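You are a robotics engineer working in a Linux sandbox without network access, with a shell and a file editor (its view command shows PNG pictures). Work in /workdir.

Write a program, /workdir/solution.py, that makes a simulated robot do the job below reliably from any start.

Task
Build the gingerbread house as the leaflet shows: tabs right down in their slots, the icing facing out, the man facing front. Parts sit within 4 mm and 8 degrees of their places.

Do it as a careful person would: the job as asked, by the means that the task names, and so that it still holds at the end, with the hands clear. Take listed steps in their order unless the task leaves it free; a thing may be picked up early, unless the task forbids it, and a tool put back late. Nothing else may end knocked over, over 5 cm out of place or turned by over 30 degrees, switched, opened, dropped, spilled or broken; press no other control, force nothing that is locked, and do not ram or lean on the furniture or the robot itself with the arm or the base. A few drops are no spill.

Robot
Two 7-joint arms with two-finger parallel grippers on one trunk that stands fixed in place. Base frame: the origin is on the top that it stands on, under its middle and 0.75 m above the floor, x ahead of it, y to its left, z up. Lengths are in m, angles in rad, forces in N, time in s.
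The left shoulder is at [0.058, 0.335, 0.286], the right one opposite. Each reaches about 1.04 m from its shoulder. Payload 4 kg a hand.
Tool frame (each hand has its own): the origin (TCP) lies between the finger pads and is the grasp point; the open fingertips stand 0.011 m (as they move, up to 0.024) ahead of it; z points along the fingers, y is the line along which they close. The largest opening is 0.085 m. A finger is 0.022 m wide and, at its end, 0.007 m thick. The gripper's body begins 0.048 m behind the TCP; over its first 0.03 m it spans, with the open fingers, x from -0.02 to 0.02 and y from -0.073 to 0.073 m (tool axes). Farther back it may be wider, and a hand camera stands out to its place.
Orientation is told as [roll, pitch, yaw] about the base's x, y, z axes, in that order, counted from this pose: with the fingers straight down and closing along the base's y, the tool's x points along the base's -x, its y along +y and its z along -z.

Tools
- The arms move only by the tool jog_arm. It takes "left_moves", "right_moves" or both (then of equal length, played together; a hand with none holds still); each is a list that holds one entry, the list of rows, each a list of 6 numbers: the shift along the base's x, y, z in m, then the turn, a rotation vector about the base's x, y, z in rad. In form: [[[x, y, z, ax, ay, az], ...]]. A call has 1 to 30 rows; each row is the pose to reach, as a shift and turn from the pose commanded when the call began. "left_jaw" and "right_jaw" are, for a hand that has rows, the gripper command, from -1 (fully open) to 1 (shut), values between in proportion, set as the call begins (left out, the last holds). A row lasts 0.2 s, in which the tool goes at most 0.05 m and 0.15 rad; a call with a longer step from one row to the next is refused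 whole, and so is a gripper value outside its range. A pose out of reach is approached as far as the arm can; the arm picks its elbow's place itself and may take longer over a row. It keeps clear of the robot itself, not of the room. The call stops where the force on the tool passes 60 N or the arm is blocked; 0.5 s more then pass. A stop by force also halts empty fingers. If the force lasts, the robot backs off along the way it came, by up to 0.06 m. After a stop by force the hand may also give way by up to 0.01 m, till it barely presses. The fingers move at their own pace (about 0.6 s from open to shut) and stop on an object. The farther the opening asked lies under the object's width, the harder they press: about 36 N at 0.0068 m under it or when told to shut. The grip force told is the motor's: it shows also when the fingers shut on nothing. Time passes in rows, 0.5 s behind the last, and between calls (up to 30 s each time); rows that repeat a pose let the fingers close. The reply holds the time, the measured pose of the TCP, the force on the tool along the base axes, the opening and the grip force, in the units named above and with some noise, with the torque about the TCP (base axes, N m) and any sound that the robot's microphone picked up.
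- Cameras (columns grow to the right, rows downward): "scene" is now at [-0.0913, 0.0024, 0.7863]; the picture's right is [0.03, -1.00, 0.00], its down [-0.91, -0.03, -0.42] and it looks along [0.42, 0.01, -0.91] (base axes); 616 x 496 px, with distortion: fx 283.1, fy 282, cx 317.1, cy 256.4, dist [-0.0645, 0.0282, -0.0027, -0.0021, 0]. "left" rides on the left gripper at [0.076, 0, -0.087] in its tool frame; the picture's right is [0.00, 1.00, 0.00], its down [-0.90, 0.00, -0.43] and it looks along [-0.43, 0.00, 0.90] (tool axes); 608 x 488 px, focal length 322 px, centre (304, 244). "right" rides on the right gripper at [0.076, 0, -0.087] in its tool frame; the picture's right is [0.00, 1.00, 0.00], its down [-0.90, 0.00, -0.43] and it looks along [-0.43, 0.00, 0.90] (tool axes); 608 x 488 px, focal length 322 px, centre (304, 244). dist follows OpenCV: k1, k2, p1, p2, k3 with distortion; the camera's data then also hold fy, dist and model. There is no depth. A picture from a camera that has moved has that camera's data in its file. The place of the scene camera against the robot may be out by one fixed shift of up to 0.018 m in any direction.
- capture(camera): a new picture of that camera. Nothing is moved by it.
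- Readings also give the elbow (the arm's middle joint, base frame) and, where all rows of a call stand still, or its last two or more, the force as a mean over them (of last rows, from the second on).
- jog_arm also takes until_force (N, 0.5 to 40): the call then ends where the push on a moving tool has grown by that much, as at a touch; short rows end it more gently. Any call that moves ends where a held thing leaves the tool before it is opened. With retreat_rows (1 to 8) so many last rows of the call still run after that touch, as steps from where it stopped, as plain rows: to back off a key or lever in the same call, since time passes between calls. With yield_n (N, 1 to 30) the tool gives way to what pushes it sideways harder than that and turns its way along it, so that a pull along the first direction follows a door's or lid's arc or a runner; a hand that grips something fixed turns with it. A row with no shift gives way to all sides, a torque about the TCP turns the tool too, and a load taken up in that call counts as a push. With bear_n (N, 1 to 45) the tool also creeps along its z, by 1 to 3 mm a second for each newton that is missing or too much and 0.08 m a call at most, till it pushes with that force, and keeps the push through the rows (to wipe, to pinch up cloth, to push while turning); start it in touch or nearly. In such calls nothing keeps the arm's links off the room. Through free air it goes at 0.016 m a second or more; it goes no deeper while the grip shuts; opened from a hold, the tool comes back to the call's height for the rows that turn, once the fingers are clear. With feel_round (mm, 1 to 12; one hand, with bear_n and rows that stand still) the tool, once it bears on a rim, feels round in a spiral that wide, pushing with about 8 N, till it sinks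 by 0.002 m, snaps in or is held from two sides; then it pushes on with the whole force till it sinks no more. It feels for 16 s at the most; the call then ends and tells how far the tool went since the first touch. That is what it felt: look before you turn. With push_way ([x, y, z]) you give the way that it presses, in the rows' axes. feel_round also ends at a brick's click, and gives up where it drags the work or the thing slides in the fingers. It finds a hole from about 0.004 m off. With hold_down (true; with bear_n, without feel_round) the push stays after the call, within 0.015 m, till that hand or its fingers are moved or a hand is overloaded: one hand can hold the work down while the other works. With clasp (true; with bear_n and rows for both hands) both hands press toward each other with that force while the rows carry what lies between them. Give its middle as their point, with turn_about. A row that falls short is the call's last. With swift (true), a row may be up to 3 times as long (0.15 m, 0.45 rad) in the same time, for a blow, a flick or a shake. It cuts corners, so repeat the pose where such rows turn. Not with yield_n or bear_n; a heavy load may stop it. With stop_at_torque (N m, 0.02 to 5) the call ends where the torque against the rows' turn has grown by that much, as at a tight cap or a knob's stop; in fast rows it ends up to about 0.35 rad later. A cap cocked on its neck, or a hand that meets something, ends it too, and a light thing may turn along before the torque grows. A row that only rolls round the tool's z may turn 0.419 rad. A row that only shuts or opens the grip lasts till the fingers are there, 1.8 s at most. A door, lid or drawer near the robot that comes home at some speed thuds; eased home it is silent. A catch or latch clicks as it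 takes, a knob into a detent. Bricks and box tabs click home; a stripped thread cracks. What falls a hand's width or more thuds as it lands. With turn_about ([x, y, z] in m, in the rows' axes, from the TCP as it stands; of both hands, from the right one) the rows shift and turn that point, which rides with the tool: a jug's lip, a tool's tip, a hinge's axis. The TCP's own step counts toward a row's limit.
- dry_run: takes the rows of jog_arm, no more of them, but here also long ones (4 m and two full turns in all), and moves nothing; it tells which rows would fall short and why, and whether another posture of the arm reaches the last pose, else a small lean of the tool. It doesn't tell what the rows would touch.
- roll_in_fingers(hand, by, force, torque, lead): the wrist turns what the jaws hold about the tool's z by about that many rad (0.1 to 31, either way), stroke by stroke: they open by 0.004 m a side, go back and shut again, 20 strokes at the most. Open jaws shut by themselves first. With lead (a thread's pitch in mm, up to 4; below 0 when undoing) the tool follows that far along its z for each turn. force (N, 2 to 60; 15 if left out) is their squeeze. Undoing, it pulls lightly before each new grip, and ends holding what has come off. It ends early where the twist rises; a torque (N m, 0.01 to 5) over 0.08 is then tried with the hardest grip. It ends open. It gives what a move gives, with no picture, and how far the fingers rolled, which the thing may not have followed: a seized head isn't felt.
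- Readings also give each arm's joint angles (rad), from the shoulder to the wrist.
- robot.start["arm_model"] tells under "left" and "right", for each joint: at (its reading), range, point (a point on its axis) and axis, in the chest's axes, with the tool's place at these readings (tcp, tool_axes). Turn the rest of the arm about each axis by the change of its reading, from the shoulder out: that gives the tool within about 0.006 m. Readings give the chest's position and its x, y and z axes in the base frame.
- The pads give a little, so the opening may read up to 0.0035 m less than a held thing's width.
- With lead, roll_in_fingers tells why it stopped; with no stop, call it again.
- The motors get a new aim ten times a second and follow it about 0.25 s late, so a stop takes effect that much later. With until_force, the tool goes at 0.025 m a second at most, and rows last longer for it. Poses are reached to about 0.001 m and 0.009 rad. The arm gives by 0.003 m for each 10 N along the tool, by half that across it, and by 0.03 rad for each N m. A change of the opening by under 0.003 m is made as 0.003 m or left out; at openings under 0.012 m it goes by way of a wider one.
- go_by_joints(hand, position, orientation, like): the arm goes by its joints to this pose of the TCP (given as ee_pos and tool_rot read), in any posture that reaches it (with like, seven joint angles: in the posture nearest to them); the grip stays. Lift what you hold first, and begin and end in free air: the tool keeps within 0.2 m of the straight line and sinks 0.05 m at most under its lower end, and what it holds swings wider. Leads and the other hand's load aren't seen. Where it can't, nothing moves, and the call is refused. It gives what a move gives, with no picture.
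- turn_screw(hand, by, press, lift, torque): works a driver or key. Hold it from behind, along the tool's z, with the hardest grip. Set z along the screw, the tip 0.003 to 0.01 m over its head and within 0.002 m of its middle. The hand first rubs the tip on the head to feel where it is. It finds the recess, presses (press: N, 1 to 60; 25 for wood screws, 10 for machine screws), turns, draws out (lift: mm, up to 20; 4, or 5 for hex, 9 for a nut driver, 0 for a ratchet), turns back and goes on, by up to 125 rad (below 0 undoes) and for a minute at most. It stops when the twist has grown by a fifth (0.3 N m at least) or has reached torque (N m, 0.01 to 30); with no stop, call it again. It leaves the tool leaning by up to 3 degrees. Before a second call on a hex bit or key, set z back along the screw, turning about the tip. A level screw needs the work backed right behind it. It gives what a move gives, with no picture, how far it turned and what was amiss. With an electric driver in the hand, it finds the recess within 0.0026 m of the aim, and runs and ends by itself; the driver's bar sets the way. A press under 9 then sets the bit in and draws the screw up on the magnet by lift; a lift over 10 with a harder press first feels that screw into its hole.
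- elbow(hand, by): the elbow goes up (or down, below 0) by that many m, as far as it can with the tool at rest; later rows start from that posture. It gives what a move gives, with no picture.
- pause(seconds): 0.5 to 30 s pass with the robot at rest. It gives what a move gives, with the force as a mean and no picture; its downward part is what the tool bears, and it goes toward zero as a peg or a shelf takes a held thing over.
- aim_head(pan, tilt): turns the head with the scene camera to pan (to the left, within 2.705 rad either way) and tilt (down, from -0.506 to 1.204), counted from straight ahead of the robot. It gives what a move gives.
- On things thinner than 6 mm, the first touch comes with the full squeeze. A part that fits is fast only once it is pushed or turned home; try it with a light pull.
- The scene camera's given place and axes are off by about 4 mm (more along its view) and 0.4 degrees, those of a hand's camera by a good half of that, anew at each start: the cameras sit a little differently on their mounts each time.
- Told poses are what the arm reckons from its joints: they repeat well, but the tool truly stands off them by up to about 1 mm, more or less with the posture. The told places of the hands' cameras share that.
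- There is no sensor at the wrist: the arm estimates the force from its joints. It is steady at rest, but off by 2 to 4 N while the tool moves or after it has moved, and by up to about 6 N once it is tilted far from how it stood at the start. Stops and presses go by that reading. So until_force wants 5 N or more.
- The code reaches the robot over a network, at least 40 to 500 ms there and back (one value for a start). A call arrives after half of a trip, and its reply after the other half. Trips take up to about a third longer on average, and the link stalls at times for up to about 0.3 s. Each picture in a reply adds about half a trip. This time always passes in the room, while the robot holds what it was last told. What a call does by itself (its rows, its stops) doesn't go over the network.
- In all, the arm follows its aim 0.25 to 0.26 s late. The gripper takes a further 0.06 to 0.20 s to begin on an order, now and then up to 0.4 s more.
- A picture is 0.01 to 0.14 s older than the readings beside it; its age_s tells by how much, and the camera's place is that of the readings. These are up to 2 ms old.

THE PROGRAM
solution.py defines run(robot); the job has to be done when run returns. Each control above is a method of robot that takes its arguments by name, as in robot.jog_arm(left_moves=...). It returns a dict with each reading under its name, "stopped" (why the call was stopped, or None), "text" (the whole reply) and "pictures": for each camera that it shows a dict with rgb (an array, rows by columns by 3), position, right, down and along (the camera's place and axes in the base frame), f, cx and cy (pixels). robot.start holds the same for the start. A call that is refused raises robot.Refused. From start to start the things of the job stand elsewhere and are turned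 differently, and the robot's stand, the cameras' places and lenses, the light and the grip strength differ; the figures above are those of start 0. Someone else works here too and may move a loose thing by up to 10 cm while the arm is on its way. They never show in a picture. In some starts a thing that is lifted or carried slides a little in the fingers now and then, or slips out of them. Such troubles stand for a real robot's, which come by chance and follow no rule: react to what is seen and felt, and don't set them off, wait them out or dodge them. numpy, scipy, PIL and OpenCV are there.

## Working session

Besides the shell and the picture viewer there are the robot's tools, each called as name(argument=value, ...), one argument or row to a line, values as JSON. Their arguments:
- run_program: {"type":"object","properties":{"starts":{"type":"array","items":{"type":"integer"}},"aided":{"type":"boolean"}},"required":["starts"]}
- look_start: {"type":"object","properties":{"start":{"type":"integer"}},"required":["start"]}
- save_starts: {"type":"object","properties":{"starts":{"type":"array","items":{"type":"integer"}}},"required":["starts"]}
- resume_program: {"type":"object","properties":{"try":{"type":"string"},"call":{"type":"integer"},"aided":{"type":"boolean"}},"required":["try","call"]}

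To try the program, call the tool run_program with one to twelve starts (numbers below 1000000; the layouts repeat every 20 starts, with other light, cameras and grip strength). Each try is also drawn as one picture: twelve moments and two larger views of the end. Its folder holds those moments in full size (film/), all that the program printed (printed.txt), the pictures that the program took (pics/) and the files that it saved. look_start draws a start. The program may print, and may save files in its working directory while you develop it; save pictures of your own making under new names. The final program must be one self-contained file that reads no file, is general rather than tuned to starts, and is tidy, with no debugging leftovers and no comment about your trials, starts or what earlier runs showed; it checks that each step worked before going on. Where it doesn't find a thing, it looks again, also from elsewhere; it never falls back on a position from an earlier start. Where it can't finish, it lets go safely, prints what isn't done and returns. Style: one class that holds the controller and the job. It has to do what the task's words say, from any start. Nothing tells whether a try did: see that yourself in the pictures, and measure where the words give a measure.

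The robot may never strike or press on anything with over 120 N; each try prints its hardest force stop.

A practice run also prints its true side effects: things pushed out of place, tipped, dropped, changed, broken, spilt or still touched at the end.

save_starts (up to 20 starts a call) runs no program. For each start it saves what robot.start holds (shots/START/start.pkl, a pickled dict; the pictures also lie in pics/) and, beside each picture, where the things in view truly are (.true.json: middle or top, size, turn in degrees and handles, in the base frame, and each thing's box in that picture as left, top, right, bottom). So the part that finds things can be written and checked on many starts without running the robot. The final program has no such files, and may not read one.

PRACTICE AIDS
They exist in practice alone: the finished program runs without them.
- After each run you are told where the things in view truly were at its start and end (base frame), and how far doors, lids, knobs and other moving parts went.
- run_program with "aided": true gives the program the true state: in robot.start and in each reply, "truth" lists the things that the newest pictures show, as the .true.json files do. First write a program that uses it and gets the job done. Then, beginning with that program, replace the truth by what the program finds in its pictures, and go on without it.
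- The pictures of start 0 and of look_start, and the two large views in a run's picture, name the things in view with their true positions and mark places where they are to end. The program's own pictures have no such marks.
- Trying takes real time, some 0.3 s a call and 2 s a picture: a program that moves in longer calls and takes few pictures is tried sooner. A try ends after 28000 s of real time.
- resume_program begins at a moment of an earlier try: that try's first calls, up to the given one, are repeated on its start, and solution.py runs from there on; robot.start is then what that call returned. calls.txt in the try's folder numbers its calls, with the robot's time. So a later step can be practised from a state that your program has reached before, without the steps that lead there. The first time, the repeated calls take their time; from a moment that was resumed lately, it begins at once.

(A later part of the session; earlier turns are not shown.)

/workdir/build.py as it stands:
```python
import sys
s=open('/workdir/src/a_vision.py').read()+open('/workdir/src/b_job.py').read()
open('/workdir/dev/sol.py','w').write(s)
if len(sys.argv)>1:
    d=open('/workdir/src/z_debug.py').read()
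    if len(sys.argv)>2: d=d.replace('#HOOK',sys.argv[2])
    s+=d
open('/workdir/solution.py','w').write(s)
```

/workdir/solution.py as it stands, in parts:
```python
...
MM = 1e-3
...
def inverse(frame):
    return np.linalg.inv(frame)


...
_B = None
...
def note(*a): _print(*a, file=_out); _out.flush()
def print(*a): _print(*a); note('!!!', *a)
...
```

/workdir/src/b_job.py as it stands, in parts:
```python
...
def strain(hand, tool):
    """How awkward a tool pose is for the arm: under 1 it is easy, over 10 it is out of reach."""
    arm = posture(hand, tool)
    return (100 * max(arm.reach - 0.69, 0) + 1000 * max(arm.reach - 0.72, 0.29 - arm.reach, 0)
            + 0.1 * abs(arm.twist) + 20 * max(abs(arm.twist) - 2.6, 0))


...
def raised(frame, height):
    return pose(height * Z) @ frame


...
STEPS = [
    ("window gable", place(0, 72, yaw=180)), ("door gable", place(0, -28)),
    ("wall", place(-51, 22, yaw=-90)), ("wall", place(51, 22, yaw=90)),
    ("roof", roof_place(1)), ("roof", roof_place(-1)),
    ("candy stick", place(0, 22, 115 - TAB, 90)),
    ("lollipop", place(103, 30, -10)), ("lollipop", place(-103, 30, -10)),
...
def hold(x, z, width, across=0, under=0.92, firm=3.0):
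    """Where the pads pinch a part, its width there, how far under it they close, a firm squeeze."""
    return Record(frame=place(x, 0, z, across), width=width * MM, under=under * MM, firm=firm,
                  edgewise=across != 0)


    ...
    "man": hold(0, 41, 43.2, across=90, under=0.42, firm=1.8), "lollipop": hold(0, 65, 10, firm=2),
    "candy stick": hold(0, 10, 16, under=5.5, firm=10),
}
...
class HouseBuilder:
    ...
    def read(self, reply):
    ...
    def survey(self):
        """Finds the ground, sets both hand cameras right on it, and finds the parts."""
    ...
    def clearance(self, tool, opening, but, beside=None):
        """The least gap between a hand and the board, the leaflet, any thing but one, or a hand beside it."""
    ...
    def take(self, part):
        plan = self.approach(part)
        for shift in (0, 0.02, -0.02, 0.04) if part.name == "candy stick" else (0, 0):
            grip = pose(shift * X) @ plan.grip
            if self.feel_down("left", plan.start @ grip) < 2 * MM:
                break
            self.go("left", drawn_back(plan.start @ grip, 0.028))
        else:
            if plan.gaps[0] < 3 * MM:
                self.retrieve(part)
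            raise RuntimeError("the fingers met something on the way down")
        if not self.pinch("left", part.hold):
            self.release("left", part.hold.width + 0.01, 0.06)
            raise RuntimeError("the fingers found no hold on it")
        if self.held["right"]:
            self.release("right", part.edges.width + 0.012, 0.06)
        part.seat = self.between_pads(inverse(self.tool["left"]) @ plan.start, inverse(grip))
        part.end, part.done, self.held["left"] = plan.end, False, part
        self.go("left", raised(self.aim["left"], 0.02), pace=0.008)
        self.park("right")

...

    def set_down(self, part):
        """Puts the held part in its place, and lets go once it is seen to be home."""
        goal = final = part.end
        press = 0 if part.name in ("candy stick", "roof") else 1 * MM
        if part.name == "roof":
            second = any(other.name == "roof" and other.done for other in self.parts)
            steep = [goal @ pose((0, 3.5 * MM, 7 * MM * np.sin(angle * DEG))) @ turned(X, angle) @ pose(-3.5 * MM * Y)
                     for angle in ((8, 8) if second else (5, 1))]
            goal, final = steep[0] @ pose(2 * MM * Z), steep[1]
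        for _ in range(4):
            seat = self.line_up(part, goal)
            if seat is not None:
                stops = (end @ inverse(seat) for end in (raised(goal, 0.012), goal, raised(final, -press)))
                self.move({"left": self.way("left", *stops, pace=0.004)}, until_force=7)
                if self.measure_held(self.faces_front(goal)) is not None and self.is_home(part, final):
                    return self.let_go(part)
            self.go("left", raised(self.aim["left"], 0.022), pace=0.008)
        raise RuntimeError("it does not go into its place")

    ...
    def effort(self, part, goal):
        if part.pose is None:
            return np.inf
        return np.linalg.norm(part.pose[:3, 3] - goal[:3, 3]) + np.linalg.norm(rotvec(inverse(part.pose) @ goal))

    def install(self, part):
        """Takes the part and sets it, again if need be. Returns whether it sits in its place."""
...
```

```bash
cd /workdir; sed -n 1,300p src/a_vision.py
```

```text
"""Builds the gingerbread house: the left arm sets the parts, the right hand's camera watches.

Every part is known by its outline and its icing. It is found by matching that drawing against
colour maps of the pictures, and then measured by fitting the drawing's edges to them.
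"""
from itertools import product
from types import SimpleNamespace as Record

import cv2
import numpy as np
from scipy.spatial.transform import Rotation

MM = 1e-3
DEG = np.pi / 180
X, Y, Z = np.eye(3)
GINGER, PALE, GREEN, YELLOW, RED, CREASE = range(6)


# ---------------------------------------------------------------- poses (4 x 4 matrices)

def pose(shift=(0, 0, 0), turn=(0, 0, 0)):
    out = np.eye(4)
    out[:3, :3] = Rotation.from_rotvec(turn).as_matrix()
    out[:3, 3] = shift
    return out


def turned(axis, degrees):
    return pose(turn=axis * degrees * DEG)


def about(point, turn):
    return pose(point) @ turn @ pose(-point)


def inverse(frame):
    return np.linalg.inv(frame)


def apply(frame, points):
    return np.asarray(points) @ frame[:3, :3].T + frame[:3, 3]


def rotvec(frame):
    return Rotation.from_matrix(frame[:3, :3]).as_rotvec()


def unit(vectors):
    return vectors / np.maximum(np.linalg.norm(vectors, axis=-1, keepdims=True), 1e-12)


def lattice(shifts, turns):
    """All poses made of one of the shifts and one of the turns."""
    out = np.tile(np.array(turns), (len(shifts), 1, 1, 1))
    out[:, :, :3, 3] += np.asarray(shifts)[:, None]
    return out.reshape(-1, 4, 4)


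def grid(*axes):
    return np.stack(np.meshgrid(*axes, indexing="ij"), -1).reshape(-1, len(axes))


def span(reach, step):
    return np.arange(-round(reach / step), round(reach / step) + 1) * step


# ---------------------------------------------------------------- drawings of the parts
# A part's frame: x to the right and z up as seen from its iced side, which faces -y.
# The origin is the middle of its lower end. Drawings are in mm.

def arc(x, z, radius, first=0, last=360, pieces=16):
    angles = np.linspace(first, last, pieces + 1) * DEG
    return [(x + radius * np.cos(a), z + radius * np.sin(a)) for a in angles]


def oblong(x, z, width, height):
    corners = [(-1, -1), (1, -1), (1, 1), (-1, 1), (-1, -1)]
    return [(x + a * width / 2, z + b * height / 2) for a, b in corners]


def mirrored(half):
    return list(half) + [(-x, z) for x, z in reversed(half) if x] + [half[0]]


def trace(line, y, step):
    """Points along a line of the drawing, clear of its corners, with tangents and normals."""
    points, tangents = [], []
    line = np.array([(x, y, z) for x, z in line], float)
    for a, b in zip(line, line[1:]):
        length = np.linalg.norm(b - a)
        inner = max(length - 2, 0)
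        count = int(inner / step) + 1
        places = (length - inner) / 2 + inner * (np.arange(count) + 0.5) / count
        points.append(a + np.outer(places / length, b - a))
        tangents.append(np.tile((b - a) / length, (count, 1)))
    tangents = np.vstack(tangents)
    return np.vstack(points) * MM, tangents, np.cross(tangents, -Y)


def table(*columns):
    count = len(columns[0])
    return np.hstack([np.broadcast_to(c, (count, 3 if np.ndim(c) else 1)) for c in columns])


def mark(points, tangents, face, ink, radius=0.0):
    """Edge rows: point, tangent (ink to its left), shown face, hidden face, slant, radius, ink."""
    return table(points, tangents, face, -face, 0.25 if face.any() else -1, radius * MM, ink)


def rim(points, tangents, one, other, ink):
    """Edge rows of a ridge between two faces; it is an outline where just one of them shows."""
    side = np.sign((np.cross(tangents, one) * other).sum(-1, keepdims=True))
    return np.vstack([table(points, tangents * side, one, other, 0, 0, ink),
                      table(points, -tangents * side, other, one, 0, 0, ink)])


def distance_map(outline):
    """Signed distance to an outline, on a half millimetre grid that starts at the given corner."""
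    corner = np.min(outline, 0) - 40
    size = ((np.max(outline, 0) + 40 - corner) * 2).astype(int)
    inside = np.zeros(size[::-1], np.uint8)
    cv2.fillPoly(inside, [np.round((outline - corner) * 32).astype(np.int32)], 1, shift=4)
    distance = cv2.distanceTransform(1 - inside, cv2.DIST_L2, 5)
    distance -= cv2.distanceTransform(inside, cv2.DIST_L2, 5)
    return corner * MM, distance * MM / 2


def plate(outline, icing=(), sweets=(), slots=(), thickness=8.0, ink=GINGER, piping=PALE,
          step=2.0, inset=2.0):
    """A flat part. Its probes are rows of: a point on an ink, one beside it, the face, the ink."""
    half, outline = thickness / 2, np.array(outline, float)
    edges, probes = [], []
    for side in (-1, 1):
        points, tangents, normals = trace(outline, side * half, step)
        edges.append(rim(points, tangents, side * Y, normals, ink))
    sides = np.cross(unit(np.insert(np.diff(outline, axis=0), 1, 0, axis=1)), -Y)
    for (x, z), before, after in zip(outline, np.roll(sides, 1, 0), sides):
        if np.cross(before, after)[1] < -0.3:
            edges.append(rim(np.array([(x, y, z) for y in (-2, 0, 2)]) * MM, Y, before, after, ink))
    points, _, normals = trace(outline, 0, 3 * step)
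    probes.append(table(points - inset * MM * normals, points + (4 + inset) * MM * normals, 0 * Y, ink))
    for line in icing:
        points, tangents, _ = trace(line, -half - 0.3, 1.5 * step)
        edges += [mark(points, side * tangents, -Y, piping, 1.4) for side in (-1, 1)]
        points, _, normals = trace(line, -half - 0.5, 4 * step)
        probes += [table(points, points + side * 5 * MM * normals, -Y, piping) for side in (-1, 1)]
    for x, z, radius, proud, colour in sweets:
        points, tangents, normals = trace(arc(x, z, radius, pieces=12), -half - proud / 2, step)
        edges.append(mark(points, tangents, -Y, colour))
        points, normals = points[::2], normals[::2] * MM
        probes.append(table(points - 0.7 * radius * normals, points + 4 * normals, -Y, colour))
    for line in slots:
        edges.append(mark(*trace(line[::-1], -half, step / 2)[:2], -Y, ink))
    corner, distance = distance_map(outline)
    low, high = (np.insert(f(outline, 0), 1, y) * MM for f, y in ((np.min, -half), (np.max, half)))
    return Record(edges=np.vstack(edges), probes=np.vstack(probes), ink=ink, outline=outline * MM,
                  corner=corner, distance=distance, low=low, high=high, middle=(low + high) / 2)


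def iced_on_both_faces(shape):
    half_turn = (-1, -1, 1)
    edges, probes = (rows[rows[:, -1] != shape.ink] for rows in (shape.edges, shape.probes))
    shape.edges = np.vstack([shape.edges, edges * (half_turn * 4 + (1, 1, 1))])
    shape.probes = np.vstack([shape.probes, probes * (half_turn * 3 + (1,))])
    return shape


def lollipop():
    shape = plate(arc(0, 59.8, 14, pieces=20), thickness=10, ink=YELLOW)
    around = np.array([(x, 0, z) for x, z in arc(0, 0, 1, pieces=60)])
    band = [rim(((a + b) * 7 + grid((0,), span(3.5, 0.7), (59.8,))) * MM, Y, a, b, YELLOW)
            for a, b in zip(around, around[1:])]
    points, tangents, normals = trace([(0, 1), (0, 45)], 0, 1.5)
    rod = [mark(points, side * tangents, 0 * Y, PALE, 2.4) for side in (-1, 1)]
    beside = [table(points, points + side * 6 * MM * normals, 0 * Y, PALE)[::6] for side in (-1, 1)]
    shape.edges = np.vstack([shape.edges[shape.edges[:, 4] == 0]] + band + rod)
    shape.probes = np.vstack([shape.probes] + beside)
    shape.low[2] = 0
    return shape


def candy_stick():
    shape = plate(oblong(0, 8, 140, 16), thickness=16, ink=RED)
    points, tangents, _ = trace([(-70, 8), (70, 8)], 0, 1.0)
    edges = [mark(points[::step], side * tangents[::step], 0 * Y, ink, 8)
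             for side in (-1, 1) for ink, step in ((RED, 2), (PALE, 6))]
    around = np.array([(0, y, z) for y, z in arc(0, 0, 1, pieces=48)[1:]])
    for side in (-1, 1):
        stripes_end, cap = ((around * 8 + (side * x, 0, 8)) * MM for x in (68.5, 70))
        edges.append(table(stripes_end, side * np.cross(around, X), around, 0 * Y, 0.3, 0, RED))
        edges.append(rim(cap, np.cross(around, X), around, side * X, PALE))
    core = grid(np.linspace(-68, 68, 35), (-3, 3), (11,))
    probes = [table(core * MM, core * (1, 5, 1) * MM, 0 * Y, RED)]
    for side, inset in product((-1, 1), range(0, 20, 2)):
        ring = around[inset // 2 % 6::6]
        on, beyond = ((ring * 7.5 + (side * x, 0, 8)) * MM for x in (68 - inset, 70 + inset))
        probes.append(table(on, beyond, ring, RED))
    shape.edges, shape.probes = np.vstack(edges), np.vstack(probes)
    return shape


def kit():
    gable = mirrored([(29.6, 0), (29.6, 9.6), (54.5, 9.6), (54.5, 39.5), (73.3, 55), (68.5, 60.5),
                      (61.7, 54.7), (13, 112.7), (13, 126.5), (8.7, 126.5), (8.7, 115)])
    trim = [(48, 13), (48, 61.5), (0, 110), (-48, 61.5), (-48, 13)]
    doorway = [(16, 12)] + arc(0, 39, 16, 0, 180, 8) + [(-16, 12)]
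    scallops = [arc(x, z, 12, 180, 360, 5)[:5 if x == 60 else 6]
                for x in range(-60, 61, 24) for z in (23, 45, 67)]
    tiles = [(-60, 67, GREEN), (-12, 67, RED), (36, 67, YELLOW),
             (-36, 45, YELLOW), (12, 45, GREEN), (60, 45, RED),
             (-60, 23, RED), (-12, 23, YELLOW), (36, 23, GREEN)]
    fir = mirrored([(8.7, 0), (8.7, 9.6), (11.3, 9.6), (11.3, 18.3), (25.3, 18.3), (13, 40.5),
                    (19.5, 40.5), (7.5, 60.5), (12.5, 60.5), (0, 84)])
    garland = [(-19, 21.2), (19, 21.2), (-10, 33.2), (12, 42.4), (-6.5, 52.7), (5.5, 63.4), (0, 73.2)]
    slots = [oblong(0, v, 60.8, 8.8) for v in (-28, 72)]
    slots += [oblong(u, 22, 8.8, 50.8) for u in (-51, 51)]
    slots += [oblong(u, v, 18.8, 8.8) for u, v in ((-92, -68), (92, -68), (-36, -78))]
    slots += [arc(u, 30, 2.7, pieces=40) for u in (-103, 103)]
    border = [[(-105, v), (105, v)] for v in (-95, 95)] + [[(u, -80), (u, 80)] for u in (-120, 120)]
    return {
        "ground": plate(mirrored([(115, -100), (125, -90), (125, 90), (115, 100)]), border,
                        [(u, v, 7, 2, PALE) for u, v in ((12, -46), (16, -63), (12, -80))],
                        slots, thickness=12, step=4.0, inset=13),
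        "door gable": plate(gable, [trim, doorway], [(0, 78.5, 7.3, 3, RED)]),
        "window gable": plate(gable, [trim, arc(0, 53.5, 18.7), [(-17, 53.5), (17, 53.5)],
                                      [(0, 36.5), (0, 70.5)]]),
        "roof": plate(oblong(0, 37.3, 149.4, 74.2), scallops,
                      [(x, z, 5.3, 3, colour) for x, z, colour in tiles], thickness=7, step=3.0),
        "wall": plate(mirrored([(24.6, 0), (24.6, 9.6), (44.8, 9.6), (44.8, 61.2)]),
                      [oblong(0, 34.3, 30, 26), [(-14, 34.3), (14, 34.3)], [(0, 22), (0, 46)]],
                      [(x, 34.3, 5.2, 3, GREEN) for x in (-31, 31)]),
        "fir": iced_on_both_faces(plate(fir, [garland], piping=GREEN, step=1.5)),
        "man": plate(mirrored([(8.7, 0), (8.7, 9.6), (17, 9.6), (17, 17), (10.7, 33),
                               (10.7, 40), (21.5, 40), (21.5, 49)] + arc(0, 63.5, 11.3, -60, 75, 5)),
                     [arc(0, 63.5, 6, 210, 330, 3)],
                     [(0, z, 2.8, 2, RED) for z in (33, 43)], step=1.5),
        "lollipop": lollipop(),
        "candy stick": candy_stick(),
    }


def skeleton(shape):
    """Points spread over the middle plane of a part's bounding box."""
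    low, high = shape.low, shape.high
    return grid(np.linspace(low[0], high[0], 7), (0,), np.linspace(low[2], high[2], 5))


def distance_to(shape, points):
    """How far points, given in a part's frame, lie outside it (below 0: inside)."""
    cell = ((points[..., ::2] - shape.corner) * 2 / MM).round().astype(int)
    rows, columns = shape.distance.shape
    flat = shape.distance[cell[..., 1].clip(0, rows - 1), cell[..., 0].clip(0, columns - 1)]
    deep = np.abs(points[..., 1]) - shape.high[1]
    return np.where((flat > 0) & (deep > 0), np.hypot(flat, deep), np.maximum(flat, deep))


# ---------------------------------------------------------------- the hand

FULL_OPENING = 0.085
DOWN = np.diag([-1.0, 1.0, -1.0, 1.0])
MOUNT = pose((0.0757, 0, -0.0874)) @ turned(Y, -25.47) @ turned(Z, 90)


def fingertip(opening):
    """How far the fingertips stand ahead of the TCP."""
    return 0.0245 - 0.0135 * (opening / FULL_OPENING) ** 2


def hand_boxes(opening):
    """Points of boxes that cover a hand, in its tool frame: first the fingers', last the wrist's."""
    gap, tip = opening / 2 / MM, fingertip(opening) / MM
    finger = [(11, gap, gap + 7, tip - 38, tip), (11, gap, gap + 14, tip - 40, tip - 5),
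              (15, gap, gap + 31, tip - 54, tip - 38), (20, gap * 0.8, 55 + gap / 2, -55, tip - 54)]
    boxes = [((-x, x), (side * y0, side * y1), (z0, z1))
             for x, y0, y1, z0, z1 in finger for side in (-1, 1)]
    boxes += [((-20, 20), (-72, 72), (-85, -48)), ((-40, 40), (-43, 43), (-200, -70)),
              ((-58, -38), (-18, 18), (-125, -78)), ((40, 102), (-20, 20), (-125, -72)),
              ((40, 90), (-48, 48), (-175, -148)), ((-48, 48), (-48, 48), (-340, -200))]
    return [grid(*[np.linspace(a, b, 2 + int(abs(b - a) / 9)) for a, b in box]) * MM
            for box in boxes]


# ---------------------------------------------------------------- pictures

def ramp(values, none, full):
    return np.clip((values - none) / (full - none), 0, 1)


def ink_maps(rgb):
    """How much each pixel looks like each of the kit's colours."""
    r, g, b = cv2.GaussianBlur(rgb.astype(np.float32), (0, 0), 0.6).transpose(2, 0, 1) + 3
    green, blue = g / r, b / r
    red = ramp(green, 0.62, 0.45) * ramp(green - blue, 0.14, 0.07) * ramp(r, 50, 80)
    return np.stack([ramp(green, 0.66, 0.53) * ramp(r, 20, 35) * (1 - red),
                     ramp(blue, 0.42, 0.65) * ramp(np.minimum(r, g), 60, 95),
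                     ramp(green, 1.0, 1.35) * ramp(g, 30, 45),
                     ramp(green - blue, 0.46, 0.58) * ramp(green, 0.58, 0.68) * ramp(green, 1.2, 1.05) * ramp(r, 60, 90),
                     red])
```

```bash
cd /workdir; sed -n 300,570p src/a_vision.py
```

```text
def make_view(picture, hand=None, tools=None, openings=None, mount=np.eye(4)):
    """A picture made ready for measuring, with the hands in it masked out."""
    rgb, f = picture["rgb"], picture["f"]
    lens = np.array([[f, 0, picture["cx"] - 0.5], [0, f, picture["cy"] - 0.5], [0, 0, 1]])
    if "dist" in picture:
        true_lens = lens.copy()
        true_lens[1, 1] = picture.get("fy", f)
        rgb = cv2.undistort(rgb, true_lens, np.array(picture["dist"]), None, lens)
    if hand:
        camera = tools[hand] @ mount @ MOUNT
    else:
        camera = pose(picture["position"])
        camera[:3, :3] = np.array([picture[axis] for axis in ("right", "down", "along")]).T
    clear = np.zeros(rgb.shape[:2], np.uint8)
    clear[3:-32 if hand else -3, 3:-3] = 1
    for owner, tool in (tools or {}).items():
        for box in hand_boxes(openings[owner])[:8 if owner == hand else None]:
            points = apply(inverse(camera) @ tool, box)
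            points = points[points[:, 2] > 0.01]
            if len(points):
                hull = cv2.convexHull(project(lens, points).astype(np.int32))
                cv2.fillConvexPoly(clear, hull, 0)
    return Record(hand=hand, tool=tools[hand] if hand else None, camera=camera, lens=lens,
                  light=(rgb.astype(np.float32) / 255) ** 2.2, inks=ink_maps(rgb),
                  clear=cv2.erode(clear, np.ones((5, 5))).astype(bool))


def project(lens, points):
    return points[..., :2] / np.maximum(points[..., 2:], 1e-3) * lens[0, 0] + lens[:2, 2]


def cells(view, pixels):
    rows, columns = view.clear.shape
    pixels = (pixels + 0.5).astype(np.int32)
    return pixels[..., 1].clip(0, rows - 1), pixels[..., 0].clip(0, columns - 1)


def seen_at(view, poses, points):
    """The pixels of a part's points for each of many poses."""
    frames = (inverse(view.camera) @ poses)[:, :3].astype(np.float32)
    placed = frames @ np.c_[points, np.ones(len(points))].T.astype(np.float32)
    return cells(view, project(view.lens.astype(np.float32), placed.transpose(0, 2, 1)))


def likeness(views, shape, poses, slant=0.3):
    """For each pose, from 0 to 1: how well the part's drawing matches the pictures' colours."""
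    on, beside, faces, inks = np.split(shape.probes, [3, 6, 9], axis=1)
    inks = inks[:, 0].astype(int)
    total, count = np.zeros(len(poses)), np.zeros(len(poses))
    for view, first in product(views, range(0, len(poses), 2000)):
        some = poses[first:first + 2000]
        sight = view.camera[:3, 3] - some[:, :3] @ np.r_[shape.middle, 1]
        sight = unit(np.einsum("ni,nij->nj", sight, some[:, :3, :3]))
        inner, outer = seen_at(view, some, on), seen_at(view, some, beside)
        used = view.clear[inner] & view.clear[outer] & (np.abs(sight[:, 1:2]) >= slant)
        shown = sight @ faces.T >= 0
        contrast = view.inks[(inks, *inner)] - view.inks[(inks, *outer)]
        total[first:first + 2000] += (contrast * used * shown).sum(1)
        count[first:first + 2000] += (used * np.where(shown, 1, 0.3)).sum(1)
    return total / (count + 0.3 * len(inks))


def promising(views, shape, poses, share):
    """The poses at which the part's body would mostly lie on its own colour."""
    own = shape.probes[shape.probes[:, 9] == shape.ink, :3]
    body = own[np.linspace(0, len(own) - 1, 8).astype(int)] * 0.6 + shape.middle * 0.4
    total, count = np.zeros(len(poses)), np.zeros(len(poses))
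    for view in views:
        where = seen_at(view, poses, body)
        total += (cv2.dilate(view.inks[shape.ink], np.ones((5, 5)))[where] * view.clear[where]).sum(1)
        count += view.clear[where].sum(1)
    return poses[total > share * np.maximum(count, 6)]


def climb(views, shape, poses, size):
    """Improves each pose's likeness by ever smaller trial moves. Returns the best ones."""
    dice = np.random.default_rng(0)
    for scale in size * 0.87 ** np.arange(16):
        steps = dice.normal(size=(100, 2, 3)) * scale * [[1], [2 * DEG / MM]]
        steps *= dice.random(steps.shape) < 0.6
        tries = poses[:, None] @ ([np.eye(4)] + [about(shape.middle, pose(*step)) for step in steps])
        scores = likeness(views, shape, tries.reshape(-1, 4, 4), slant=0).reshape(len(poses), -1)
        poses, scores = tries[np.arange(len(poses)), scores.argmax(1)], scores.max(1)
    return [poses[k] for k in np.argsort(-scores)[:12] if scores[k] >= scores.max() - 0.25 * abs(scores.max())]


def short_of(view, left, right):
    """The view without what shows beyond the line between two points."""
    ends = apply(inverse(view.camera), [left, right]) @ view.lens.T
    per_column, per_row, offset = np.cross(*ends)
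    rows, columns = np.indices(view.clear.shape)
    return Record(**{**vars(view), "clear": view.clear & (per_column * columns + per_row * rows + offset > 0)})


def creases(view, ink):
    """Where the brightness steps, on or near an ink."""
    shades = (np.log(view.light.sum(2) + 0.02) * 45 + 190).clip(0, 255).astype(np.uint8)
    steps = cv2.Canny(cv2.GaussianBlur(shades, (0, 0), 1), 12, 30) > 0
    return steps & view.clear & (cv2.dilate(view.inks[ink], np.ones((5, 5))) > 0.5)


def whiteness(view):
    """How much whiter than its surroundings each pixel is."""
    blueness = ((view.light[..., 2] + 1e-3) / (view.light[..., 0] + 1e-3)) ** (1 / 2.2)
    blueness = (cv2.GaussianBlur(blueness, (0, 0), 0.8) * 150).clip(0, 255).astype(np.uint8)
    return ramp(cv2.subtract(blueness, cv2.medianBlur(blueness, 25)), 4, 18)


def unexplained(view, things, ink):
    """The view without what the known things account for, made ready for finding a part of some ink."""
    inks = np.concatenate([view.inks, creases(view, ink)[None]])
    inks[PALE] *= whiteness(view)
    drawn = np.zeros(inks.shape, np.uint8)
    for thing in things:
        for y in np.linspace(thing.shape.low[1], thing.shape.high[1], 5):
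            points = apply(inverse(view.camera) @ thing.pose, np.insert(thing.shape.outline, 1, y, axis=1))
            cv2.fillPoly(drawn[thing.shape.ink], [project(view.lens, points).round().astype(np.int32)], 1)
        edges = visible_edges(view, thing, things)
        rows, columns = seen_at(view, thing.pose[None], edges[:, :3])
        drawn[edges[:, 14].astype(int), rows, columns] = drawn[CREASE, rows, columns] = 1
    inks *= [1 - cv2.dilate(marks, np.ones((9, 9))) for marks in drawn]
    if ink == RED:
        inks[RED] = cv2.morphologyEx(inks[RED], cv2.MORPH_CLOSE, np.ones((13, 13)))
    inks[CREASE] = np.exp(-cv2.distanceTransform((inks[CREASE] == 0).astype(np.uint8), cv2.DIST_L2, 3) / 4)
    return Record(**{**vars(view), "inks": inks})


def sketch(shape, count):
    """A drawing cut down to some of its probes; gingerbread gets as many more that look for creases."""
    dice = np.random.default_rng(0)
    probes, edges = (dice.permutation(rows)[:count] for rows in (shape.probes, shape.edges))
    if shape.ink == GINGER:
        beyond = np.linalg.norm(shape.high - shape.middle) + 0.015
        away = shape.middle + unit(edges[:, :3] - shape.middle) * beyond
        probes = np.vstack([probes, table(edges[:, :3], away, edges[:, 6:9], CREASE)])
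    return Record(probes=probes, middle=shape.middle)


def blocked(eye, points, thing, margin):
    """Whether the sight lines from the eye to the points pass through a thing."""
    shape, into = thing.shape, inverse(thing.pose)
    points = apply(into, points)
    rays = unit(apply(into, eye) - points) + 1e-9
    ends = np.stack([shape.low - margin - points, shape.high + margin - points]) / rays
    near, far = np.maximum(ends.min(0).max(1), 2 * MM), ends.max(0).min(1)
    out = far > near
    steps = near[out, None] + (far - near)[out, None] * np.linspace(0.02, 0.98, 16)
    marched = points[out, None] + steps[..., None] * rays[out, None]
    out[out] = (distance_to(shape, marched) < margin + 0.2 * MM).any(1)
    return out


def visible_edges(view, thing, things):
    """The edges of a thing that show; the side of a rod that the house shades shows none."""
    edges, eye = thing.shape.edges, view.camera[:3, 3]
    sight = unit(apply(inverse(thing.pose), eye) - edges[:, :3])
    edges = edges[((sight * edges[:, 6:9]).sum(1) > edges[:, 12])
                  & ((sight * edges[:, 9:12]).sum(1) <= 0)]
    points = apply(thing.pose, edges[:, :3])
    keep = view.clear[cells(view, project(view.lens, apply(inverse(view.camera), points)))]
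    exempt = (edges[:, 12] > 0) | (distance_to(thing.shape, edges[:, :3]) < -0.9 * MM)
    keep &= exempt | ~blocked(eye, points, thing, -0.8 * MM)
    flanks = points + 0.06 * unit(np.cross(points - eye, edges[:, 3:6] @ thing.pose[:3, :3].T))
    for other in things:
        if other is not thing and other.pose is not None:
            keep &= ~blocked(eye, points, other, 1.5 * MM)
            if thing.name == "lollipop" and other.name in ("wall", "roof"):
                keep &= (edges[:, 14] != PALE) | ~blocked(flanks, points, other, 15 * MM)
    return edges[keep]


def measure_edges(view, frame, edges, reach):
    """Looks across each edge for its colour step: offsets (pixels), weights, points, normals."""
    points = apply(frame, edges[:, :3])
    outward = unit(np.cross(points, edges[:, 3:6] @ frame[:3, :3].T))
    points = points + edges[:, 13:14] * outward
    normals = unit(outward[:, :2])
    offsets = span(reach + 2, 0.5)
    line = project(view.lens, points)[:, None] + offsets[:, None] * normals[:, None]
    aside = (normals[:, ::-1] * (1, -1))[:, None]
    left, middle, right = (cv2.remap(view.light, (line + k * aside).astype(np.float32), None,
                                     cv2.INTER_LINEAR) for k in (-1, 0, 1))
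    profile = (left + middle + right) / 3
    step = np.linalg.norm(profile[:, 2:] - profile[:, :-2], axis=-1)
    before, peak, after = step[:, 1:-5], step[:, 3:-3], step[:, 5:-1]
    askew = np.linalg.norm(left - right, axis=-1)[:, 4:-4] / 2
    level = np.linalg.norm(profile[:, 4:-4], axis=-1) + 0.02
    ink = view.inks[(edges[:, 14:].astype(int), *cells(view, line))]
    inside, outside = np.maximum(ink[:, :-8], ink[:, 2:-6]), np.minimum(ink[:, 8:], ink[:, 6:-2])
    trust = ramp((peak - 1.5 * askew) / level, 0.06, 0.3) * inside * (1 - 0.6 * outside)
    trust *= (peak >= step[:, 2:-4]) & (peak > step[:, 4:-2])
    merit = trust * np.sqrt(peak) * np.exp(-0.5 * (offsets[4:-4] / reach) ** 2)
    best = np.arange(len(edges)), merit.argmax(1)
    bend = np.minimum(before - 2 * peak + after, -1e-6)[best]
    found = offsets[4:-4][best[1]] + np.clip((before - after)[best] / (2 * bend), -1, 1)
    return found, trust[best], points, normals


def motion_rows(pulls, points, frame):
    """How edge offsets change as the points shift and turn with a frame given in camera axes."""
    pulls = pulls @ frame[:3, :3]
    return np.c_[pulls, np.cross(apply(inverse(frame), points), pulls)]


def fit(views, things, loose, anchors=(), mounts=None, wobble=(0.5 * MM, 1e-3), reach=6):
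    """Moves the loose things, and the cameras a little, till their edges lie on the pictures'.

    loose lists (thing, frame, spread): how far it may shift along and turn about that frame's axes.
    Anchors stay put and steady the cameras; all things may hide each other. With mounts, the way
    the cameras sit on the hands is corrected too. Each of the loose things and anchors gets its
    hits and match: the number of its visible edges that were found, and their share.
    """
    hands = sorted(mounts or ())
    spreads = [spread for _, _, spread in loose] + [np.repeat(wobble, 3)] * len(views)
    spreads = np.ravel(spreads + [np.repeat((3 * MM, 6e-3), 3)] * len(hands))
    state = np.zeros((len(spreads) // 6, 6))
    starts = [inverse(frame) @ thing.pose for thing, frame, _ in loose]
    seats = [inverse(view.tool) @ view.camera for view in views]
    measured = [thing for thing, _, _ in loose] + list(anchors)
    reaches = [reach, reach, reach * 0.7, reach * 0.5, 2.5, 2, 2, 2]
    for round_, width in enumerate(reaches):
        if round_ in (0, 3):
            edges = [[visible_edges(view, thing, things) for thing in measured] for view in views]
        normal, pull = np.diag(spreads ** -2.0), -state.ravel() / spreads ** 2
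        tally = np.zeros((len(measured), 2))
        for (v, view), (t, thing) in product(enumerate(views), enumerate(measured)):
            if len(edges[v][t]) == 0:
                continue
            into = inverse(view.camera)
            found, trust, points, normals = measure_edges(view, into @ thing.pose, edges[v][t], width)
            depth = points[:, 2:]
            pulls = np.c_[normals, -(normals * points[:, :2]).sum(1, keepdims=True) / depth]
            pulls *= view.lens[0, 0] / depth
            rows = np.zeros((len(found), *state.shape))
            rows[:, len(loose) + v] = -motion_rows(pulls, points, inverse(seats[v]))
            if hands:
                rows[:, len(loose) + len(views) + hands.index(view.hand)] = rows[:, len(loose) + v]
            if t < len(loose):
                rows[:, t] = motion_rows(pulls, points, into @ loose[t][1])
            rows = rows.reshape(len(found), -1)
            weight = trust / (1 + (found / (0.35 * width)) ** 2) ** 2
            normal += rows.T @ (weight[:, None] * rows)
            pull += rows.T @ (weight * found)
            tally[t] += ((trust > 0.15) & (np.abs(found) < 1)).sum(), len(found)
        state += np.linalg.solve(normal, pull).reshape(-1, 6)
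        moves = [pose(x[:3], x[3:]) for x in state]
        for (thing, frame, _), move, start in zip(loose, moves, starts):
            thing.pose = frame @ move @ start
        mended = dict(zip(hands, moves[len(loose) + len(views):]))
        for view, move, seat in zip(views, moves[len(loose):], seats):
            view.camera = view.tool @ move @ mended.get(view.hand, np.eye(4)) @ seat
    for thing, (hits, count) in zip(measured, tally):
        thing.hits, thing.match = hits, hits / max(count, 1)
    for hand in hands:
        mounts[hand] = mended[hand] @ mounts[hand]


def sweet_rows(view, shape, seat):
    """How much of each sweet's colour lies in each picture row, where a held part shows."""
    corners = grid(*zip(shape.low - 3 * MM * Y, shape.high))
    pixels = project(view.lens, apply(inverse(view.camera) @ view.tool @ seat, corners))
    strip = np.zeros(view.clear.shape, np.uint8)
    cv2.fillConvexPoly(strip, cv2.convexHull(pixels.astype(np.int32)), 1)
    return (view.inks[GREEN:] * strip).sum(2)


def row_shift(before, after):
    """By how many picture rows the sweets have moved, unless they are lost in the shade."""
    shifts = sorted(range(-20, 21), key=abs) if after.sum() > 0.25 * before.sum() else [0]
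    return max(shifts, key=lambda shift: (np.roll(before, shift, 1) * after).sum())
```

```bash
cd /workdir; for d in runs/035_* runs/023_*; do echo -n "$d "; grep -h "site" $d/printed.txt 2>/dev/null| tail -1 | cut -c1-100 | tr '\n' ' '; awk '/===== candy stick/{f=1} /===== lollipop/{f=0} f' $d/detail.txt | grep -E "^plan|SEATED|INSPECT|!!!" | sed 's/candy stick//; s/  */ /g' | cut -c1-70 | tr '\n' '|' | cut -c1-330; echo; done
```

```text
runs/035_start200 calls 384 t 627.9 site [405.65  53.1   26.42   0.12   0.04  44.98] plan [-24. 0. 27.5 0. 0. 180. ] gaps [6.5 3. ]|plan [24. 0. 27.5 0. 0. 0. ] gaps [7.52 3. ]|!!! : it has slipped out of the fingers|plan [-12. 0. 27.5 0. 0. 180. ] gaps [4.95 3. ]|plan [-12. 0. 27.5 0. 0. 180. ] gaps [5.17 3. ]|SEATED [-0.21 -0.06 0.45 0.09 0.05 0.06]|INSPECT 0.7 0.2 m 0.41/207|

runs/035_start204 calls 350 t 635.0 site [406.24  52.9   25.31   0.02   0.06  45.07] plan [12. 0. 27.5 0. 0. 0. ] gaps [8.7 3. ]|plan [12. 0. 27.5 0. 0. 0. ] gaps [8.59 3. ]|SEATED [-0.73 -0.38 0.31 0.27 -0.06 0.13]|INSPECT 0.7 0.3 m 0.39/194|

runs/035_start208 calls 333 t 545.4 site [406.5   53.04  26.19   0.1    0.07  44.99] plan [ 0. 0. 27.5 0. 0. 180. ] gaps [8.48 3. ]|plan [ 0. 0. 27.5 0. 0. 180. ] gaps [8.69 3. ]|SEATED [-0.43 -0.63 0.1 0.1 0.01 0.04]|INSPECT 1.4 0.1 m 0.38/190|

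runs/035_start211 calls 386 t 735.2 site [406.31  53.03  26.     0.05   0.07  44.98] plan [ 0. 0. 27.5 0. 0. 0. ] gaps [8.57 3. ]|plan [ 0. 0. 27.5 0. 0. 0. ] gaps [8.76 3. ]|SEATED [-0.46 -0.16 0.42 0.03 0.01 -0.08]|INSPECT 1.6 0.0 m 0.35/175|

runs/035_start212 calls 419 t 802.4 site [407.44  53.33  25.88   0.07   0.05  44.93] plan [ 0. 0. 27.5 0. 0. 180. ] gaps [8.51 3. ]|plan [ 0. 0. 27.5 0. 0. 180. ] gaps [8.73 3. ]|SEATED [ 0.31 0.09 0.4 0. -0. 0.32]|INSPECT 1.3 0.2 m 0.38/191|

runs/035_start213 calls 405 t 705.3 site [406.76  52.78  25.59   0.11   0.04  44.97] plan [ 0. 0. 27.5 0. 0. 180. ] gaps [8.6 3. ]|plan [ 0. 0. 27.5 0. 0. 180. ] gaps [8.56 3. ]|SEATED [-0.13 -0.07 0.3 0.14 0.02 0.02]|INSPECT 0.3 0.0 m 0.42/209|

runs/035_start214 calls 326 t 522.3 site [406.81  53.14  26.1    0.1    0.07  45.04] plan [12. 0. 27.5 0. 0. 0. ] gaps [8.58 3. ]|plan [12. 0. 27.5 0. 0. 0. ] gaps [8.59 3. ]|SEATED [-0.33 -0.14 0.31 0.18 0.09 -0.19]|INSPECT 1.1 0.4 m 0.39/193|

runs/035_start215 calls 518 t 827.1 site [442.49  88.31  25.63   0.1   -0.02  45.21] plan [ 0. 0. 27.5 0. 0. 180. ] gaps [8.65 2.5 ]|plan [ 0. 0. 27.5 0. 0. 180. ] gaps [8.59 2.5 ]|SEATED [ 0.28 -0.15 0.26 -0.19 -0.07 -0.31]|INSPECT 1.1 0.3 m 0.39/196|

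runs/035_start216 calls 419 t 749.9 site [405.15  53.02  26.72   0.13   0.07  44.91] plan [ 0. 0. 27.5 0. 0. 0. ] gaps [8.07 2.5 ]|plan [ 0. 0. 27.5 0. 0. 0. ] gaps [8.59 2.5 ]|SEATED [ 0.23 0.02 0.29 -0.01 0.06 0.01]|INSPECT 0.4 0.1 m 0.41/203|

runs/035_start217 calls 406 t 627.0 site [407.16  52.68  25.72   0.05   0.06  45.03] plan [ 0. 0. 27.5 0. 0. 0. ] gaps [8.92 3. ]|plan [ 0. 0. 27.5 0. 0. 0. ] gaps [9.1 3. ]|SEATED [-0.05 0.12 0.15 -0.04 -0.12 0.28]|INSPECT 0.3 0.2 m 0.38/189|

runs/035_start218 calls 528 t 841.9 site [441.92  88.14  26.18   0.1    0.13  44.92] plan [24. 0. 27.5 0. 0. 0. ] gaps [8.5 3. ]|plan [24. 0. 27.5 0. 0. 0. ] gaps [8.35 3. ]|!!! : the fingers found no hold on it|plan [24. 0. 27.5 0. 0. 0. ] gaps [8.35 3. ]|plan [-24. 0. 27.5 0. 0. 180. ] gaps [-0.5 3. ]|plan [-36. 0. 27.5 0. 0. 180. ] gaps [ 8.39 -0.84]|!!! : it does not go into its place|!!! : it does not go in

runs/035_start219 calls 492 t 943.7 site [406.73  52.89  26.3    0.     0.04  45.15] plan [ 0. 0. 27.5 0. 0. 0. ] gaps [8.63 3. ]|plan [ 0. 0. 27.5 0. 0. 0. ] gaps [9.06 3. ]|SEATED [-0.35 0.01 0.18 -0.04 0.01 0.22]|INSPECT 0.3 0.2 m 0.39/196|

runs/023_start166 calls 678 t 993.0 site [405.22  53.52  27.94   0.09   0.02  44.91] plan [ 0. 0. 27.5 0. 0. 0. ] gaps [8.39 3. ]|plan [ 0. 0. 27.5 0. 0. 0. ] gaps [8.71 3. ]|SEATED [-0.28 0.22 -0.14 0.09 0.26 0.32]|INSPECT 0.3 0.3 m 0.38/191|

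runs/023_start167 calls 354 t 713.5 site [441.8   88.89  25.68   0.14   0.07  44.95] plan [12. 0. 27.5 0. 0. 0. ] gaps [8.31 3. ]|plan [12. 0. 27.5 0. 0. 0. ] gaps [8.29 3. ]|SEATED [-0.08 0.38 -0.16 0.08 0.31 -0.1 ]|INSPECT 0.6 0.3 m 0.38/190|

runs/023_start168 calls 538 t 788.6 site [406.55  52.81  25.46   0.07   0.06  45.02] plan [ 0. 0. 27.5 0. 0. 180. ] gaps [8.59 3. ]|plan [ 0. 0. 27.5 0. 0. 180. ] gaps [8.81 3. ]|SEATED [ 0.71 0.08 0.4 0.03 -0.09 0.34]|INSPECT 1.3 0.3 m 0.41/205|

runs/023_start169 calls 328 t 509.0 site [406.51  53.1   25.81  -0.02   0.06  45.07] plan [ 0. 0. 27.5 0. 0. 180. ] gaps [8.68 2.5 ]|plan [ 0. 0. 27.5 0. 0. 180. ] gaps [8.89 2.5 ]|SEATED [ 0.28 -0.02 -0.07 0.14 -0.41 0.2 ]|INSPECT 2.1 1.6 m 0.36/181|

runs/023_start170 calls 433 t 648.2 site [406.86  53.05  26.17   0.02   0.07  44.99] plan [ 0. 0. 27.5 0. 0. 180. ] gaps [8.72 2.5 ]|plan [ 0. 0. 27.5 0. 0. 180. ] gaps [8.88 2.5 ]|SEATED [ 0.5 -0.19 0.3 0.05 -0.06 0.14]|INSPECT 1.4 0.1 m 0.39/197|

runs/023_start171 calls 628 t 991.3 site [405.79  52.65  26.04   0.08   0.05  44.94] plan [ 0. 0. 27.5 0. 0. 0. ] gaps [8.38 3. ]|plan [ 0. 0. 27.5 0. 0. 0. ] gaps [8.71 3. ]|SEATED [ 0.02 -0.11 0.37 0. 0.02 -0.17]|INSPECT 1.2 0.0 m 0.40/201|

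runs/023_start172 calls 331 t 605.3 site [406.48  53.45  26.72   0.13   0.05  44.88] plan [ 0. 0. 27.5 0. 0. 180. ] gaps [8.33 3. ]|plan [ 0. 0. 27.5 0. 0. 180. ] gaps [8.46 3. ]|SEATED [-0.03 0.13 0.45 0.11 0.08 0.11]|INSPECT 0.9 0.2 m 0.41/203|

runs/023_start173 calls 336 t 531.1 site [406.83  53.39  25.48   0.02  -0.02  44.9 ] plan [ 0. 0. 27.5 0. 0. 180. ] gaps [8.75 3. ]|plan [ 0. 0. 27.5 0. 0. 180. ] gaps [9.1 3. ]|SEATED [ 0.23 0.15 0.4 0.08 -0.13 -0.2 ]|INSPECT 0.4 0.3 m 0.38/191|

runs/023_start174 calls 404 t 612.7 site [407.12  53.29  26.06   0.02   0.04  45.01] plan [ 0. 0. 27.5 0. 0. 0. ] gaps [8.81 2.5 ]|plan [ 0. 0. 27.5 0. 0. 0. ] gaps [8.92 2.5 ]|SEATED [-0.02 -0.17 0.06 -0.05 0.25 0.09]|INSPECT 0.9 0.3 m 0.38/188|

runs/023_start175 calls 311 t 506.6 site [442.28  88.37  25.72   0.04   0.04  44.98] plan [ 0. 0. 27.5 0. 0. 180. ] gaps [8.65 2.5 ]|plan [ 0. 0. 27.5 0. 0. 180. ] gaps [8.89 2.5 ]|SEATED [-0.31 0.04 0.27 0.14 -0.03 0.31]|INSPECT 1.5 0.1 m 0.40/201|

runs/023_start176 calls 327 t 513.2 site [406.87  53.22  25.65   0.12   0.06  45.11] plan [ 0. 0. 27.5 0. 0. 0. ] gaps [8.16 3. ]|plan [ 0. 0. 27.5 0. 0. 0. ] gaps [8.62 3. ]|SEATED [0.37 0.02 0.1 0.1 0.09 0.1 ]|INSPECT 0.3 0.2 m 0.41/207|

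runs/023_start177 calls 355 t 561.1 site [406.12  53.55  26.3    0.12   0.1   45.01] plan [ 0. 0. 27.5 0. 0. 0. ] gaps [9.17 2.5 ]|plan [ 0. 0. 27.5 0. 0. 0. ] gaps [8.91 2.5 ]|plan [ 0. 0. 27.5 0. 0. 0. ] gaps [9.23 2.5 ]|SEATED [ 0.09 -0.14 0.14 0.06 -0.04 -0.1 ]|INSPECT 0.2 0.1 m 0.39/198|
```

```bash
cd /workdir; awk '/===== candy stick/{f=1} /===== lollipop/{f=0} f' runs/035_start200/detail.txt | cut -c1-200 | head -40
```

```text
===== candy stick call 177
plan candy stick [-24.    0.   27.5   0.    0.  180. ] gaps [6.5 3. ]
178 296.0 jog 12 r [-259.9 -500.4  249.5] F [1.3, -1.6, 0.2] w 0.0851 0.0  jL [ 0.8  0.4 -0.2  1.8  0.1  1.   1.2] jR [-0.1  0.6  0.4  1.2 -0.2  1.4 -0.5]
179 302.6 jog 28 l [ 233.9 -173.5   70.1] F [0.5, -1.6, -0.1] w 0.0255 0.1  jL [ 0.5  1.1  0.5  0.7 -0.5  1.4 -0.9] jR [-0.1  0.6  0.4  1.2 -0.2  1.4 -0.5]
  fit 104 [61] candy stick m 0.09/25 moved [-1.11 -1.11 -0.    0.01 -0.02  1.61] at [ 257.22 -175.01  -12.      0.02    0.01  175.61]
search candy stick True 0.06
plan candy stick [24.   0.  27.5  0.   0.   0. ] gaps [7.52 3.  ]
181 307.3 jog 14 lU [ 233.  -173.    15.5] F [1.2, -1.3, 1.6] w 0.0255 0.0  jL [ 0.5  1.2  0.5  0.8 -0.5  1.3 -0.9] jR [-0.1  0.6  0.4  1.2 -0.2  1.4 -0.5]
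182 308.9 jog 2 l [ 233.  -173.2   15.8] F [1.6, -1.5, 1.2] w 0.0156 22.2 
GRIP candy stick left 15.6/22.2
183 310.1 jog 3 l [ 233.3 -172.8   36. ] F [0.1, -1.0, -0.3] w 0.0156 22.5 
184 313.6 jog 14 l [-24.   21.9 166.9] F [0.0, -0.2, 0.0] w 0.0147 17.8  jL [ 1.1  0.4  0.6  1.8 -0.3  1.  -1.2] jR [ 0.3  0.9  0.1  0.9 -0.7  1.8 -1. ]
  cams 105 g 0.81 [ 0.2   0.4  -0.38 -0.02  0.02  0.01] [ 0.09 -0.01  0.35  0.02  0.    0.03]
  fit 106 [62, 63] candy stick m 0.20/88 moved [-1.81  0.02 -1.78  0.01  1.68  0.18] off [-0.61 -2.32 31.56 -1.19  1.26 90.12]
  fit 107 [62, 63] candy stick m 0.29/130 moved [-1.74  0.05 -3.69  0.02  0.86  0.23] off [-0.64 -2.25 29.66 -0.54  0.62 90.17]
  fit 108 [62, 63] candy stick m 0.24/107 moved [ 0.51  0.02 -1.25  0.01  0.01  0.18] off [-0.61 -2.38 30.94 -1.45  1.52 90.11]
  fit 109 [62, 63] candy stick m 0.28/127 moved [ 0.67  0.06 -2.55  0.01 -1.12  0.25] off [-0.65 -2.26 29.63 -0.55  0.64 90.18]
187 317.1 jog 15 l [ -7.5  39.6 169.8] F [-0.1, 0.0, -0.1] w 0.0087 0.0 stopped in row 9 (left hand): the held thing left the tool; the commanded pose is now the  jL [ 0.9  0.4  0.4  1.8 -0.1  1.  -0.
188 318.0 jog 1 l [ -7.5  39.6 169.7] F [0.1, -0.5, 0.8] w 0.0212 0.0 
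189 319.1 jog 2 l [ -8.   39.4 210.6] F [0.3, -0.3, 0.3] w 0.0212 0.1 
!!! candy stick: it has slipped out of the fingers
190 322.1 jog 12 r [-260.7 -500.2  250.3] F [0.4, 0.2, 0.2] w 0.0851 0.1  jL [ 0.9  0.3  0.4  1.7 -0.1  1.1 -0.3] jR [-0.1  0.6  0.4  1.2 -0.2  1.4 -0.5]
191 324.8 jog 8 l [-70.1  49.5 200.4] F [-1.1, -1.1, 0.7] w 0.0851 0.1 
193 327.5 jog 10 l [110.4  39.8 199.5] F [-0.9, -1.2, 0.0] w 0.0851 0.1  jL [ 0.1  0.6  0.   1.5 -0.4  1.5  0.8] jR [-0.1  0.6  0.4  1.2 -0.2  1.4 -0.5]
195 329.9 jog 9 l [270.3 -60.6 170.3] F [-0.1, 0.3, 0.4] w 0.0851 0.1 
197 332.8 jog 11 l [ 99.8  -9.7 199.5] F [0.3, 0.5, -0.1] w 0.0851 0.1  jL [ 0.3  0.5 -0.2  1.5  0.1  1.2  1.6] jR [ 0.2  0.8  0.2  1.1 -0.8  1.5 -1.4]
200 336.3 jog 14 l [  0.6  40.4 240.5] F [0.7, -1.7, 0.3] w 0.0851 0.0  jL [ 0.7  0.3  0.   1.7 -0.   1.2  0.1] jR [ 0.3  0.9  0.2  0.9 -0.6  1.8 -1. ]
203 339.9 jog 14 l [-100.4   20.4  219.7] F [0.7, -0.5, 0.3] w 0.0851 0.0  jL [ 1.1  0.3  0.2  1.7 -0.1  1.2 -1.4] jR [ 0.1  0.6  0.2  1.2 -0.4  1.7 -0.7]
  fit 110 9 candy stick m 0.02/12 moved [-0.19  2.93  1.54  0.01 -0.96  0.26] at [ 256.55 -172.03  -10.48    0.01   -0.2    -1.38]
  fit 111 9 candy stick m 0.22/243 moved [-1.49  1.99  0.41  0.02  3.35  0.01] off [-1.7   5.02  1.97 -7.05 -3.58 40.69]
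  fit 112 9 candy stick m 0.29/317 moved [-0.22  2.02  1.89 -0.03  0.91 -0.78] off [-3.67  7.12  2.34 11.55  4.16 40.31]
  fit 113 9 candy stick m 0.07/49 moved [-0.17  0.57  1.44 -0.02  1.86 -0.18] at [ 30.28  21.88 150.47  46.97  23.04 -87.85]
  fit 114 9 candy stick m 0.30/326 moved [-0.01  0.08  0.12 -0.04  0.17 -0.14] off [-3.71  7.16  2.47 11.45  4.32 40.18]
  fit 115 9 candy stick m 0.45/509 moved [-0.48 -0.6   1.77 -0.01 -0.22  0.63] off [ -11.44    0.01    2.44   -4.15   10.59 -139.29]
  fit 116 9 candy stick m 0.45/507 moved [-0.07  0.17  0.86 -0.06 -1.56 -0.78] off [ -9.34  -2.44   2.6  -14.03  -4.94  40.21]
  fit 117 9 candy stick m 0.45/505 moved [ 0.3   0.03  0.63 -0.03  0.35  1.06] off [-11.88   0.53   2.57  13.12   5.06  40.15]
  fit 118 9 candy stick m 0.46/511 moved [-0.67 -0.04  3.29  0.01  0.05  1.71] off [-10.83  -0.66   2.34   2.09   0.98  40.36]
  fit 119 9 candy stick m 0.45/510 moved [ 0.06  0.06  2.51 -0.    3.49 -0.67] off [ -10.06   -1.45   18.31   61.31 -166.81   -8.01]
  fit 120 9 candy stick m 0.45/508 moved [ 0.14  0.19 -1.23 -0.01 -0.75 -0.86] off [ -10.38   -1.14   18.35   61.74 -167.94   -3.44]
  fit 121 9 candy stick m 0.46/511 moved [ 0.21  0.06  1.68 -0.04 -1.64  2.04] off [-12.61   1.4    2.93  21.19   8.03  39.83]
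```

```bash
cd /workdir; cp src/b_job.py dev/b_job_035.py; python3 - <<'EOF'
p='src/b_job.py'; s=open(p).read()
def rep(a,b):
    global s
    assert s.count(a)==1,(a,s.count(a)); s=s.replace(a,b)
rep('"candy stick": hold(0, 10, 16, under=5.5, firm=10)','"candy stick": hold(0, 7, 16, under=5.5, firm=10)')
rep('''        for shift in (0, 0.02, -0.02, 0.04) if part.name == "candy stick" else (0, 0):
''','''        inward = np.copysign(0.02, -plan.grip[0, 3])
        for shift in (0, inward, -inward, 2 * inward) if part.name == "candy stick" else (0, 0):
''')
rep('''    def set_down(self, part):
''','''    def over_notches(self, part, seat):
        """The stick's place, or as little over it as keeps the fingers off the gables and roofs."""
        for height in range(12):
            goal = raised(part.end, height * MM)
            if self.clearance(goal @ inverse(seat), part.hold.width + 0.005, part) > 1.5 * MM:
                break
        return goal

    def set_down(self, part):
''')
rep('''            if seat is not None:
                stops =''','''            if seat is not None:
                if part.name == "candy stick":
                    goal = final = self.over_notches(part, seat)
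                stops =''')
open(p,'w').write(s)
EOF
cat > dev/hook9.py <<'EOF'
def exp():
    B = _B; B.survey(); plan0 = B.plan; n = [0]
    def plan(part):
        o = plan0(part)
        if o is not None and part.name == 'candy stick' and part.end is None:
            for sign in (1, -1):
                g = o.grip.copy(); g[0, 3] = sign * B.off
                if B.clearance(o.start @ g, .03, part) > 3 * MM and strain('left', o.start @ g) < 5: o.grip = g; break
        return o
    B.off = float(B.luck.choice([.036, .045, .054])); B.plan = plan; note('!!! off', B.off)
    for name, goal in STEPS[:7]:
        part = min([p for p in B.parts if p.name == name and p.goal is None], key=lambda p: B.effort(p, B.site @ goal)); part.goal = goal
        if not B.install(part): print('FAILED', part.name); return
_B.build = exp
EOF
python3 build.py debug "$(sed '2,$s/^/    /' dev/hook9.py)"; python3 -c "import ast;ast.parse(open('solution.py').read())"
```

```text
(no output)
```

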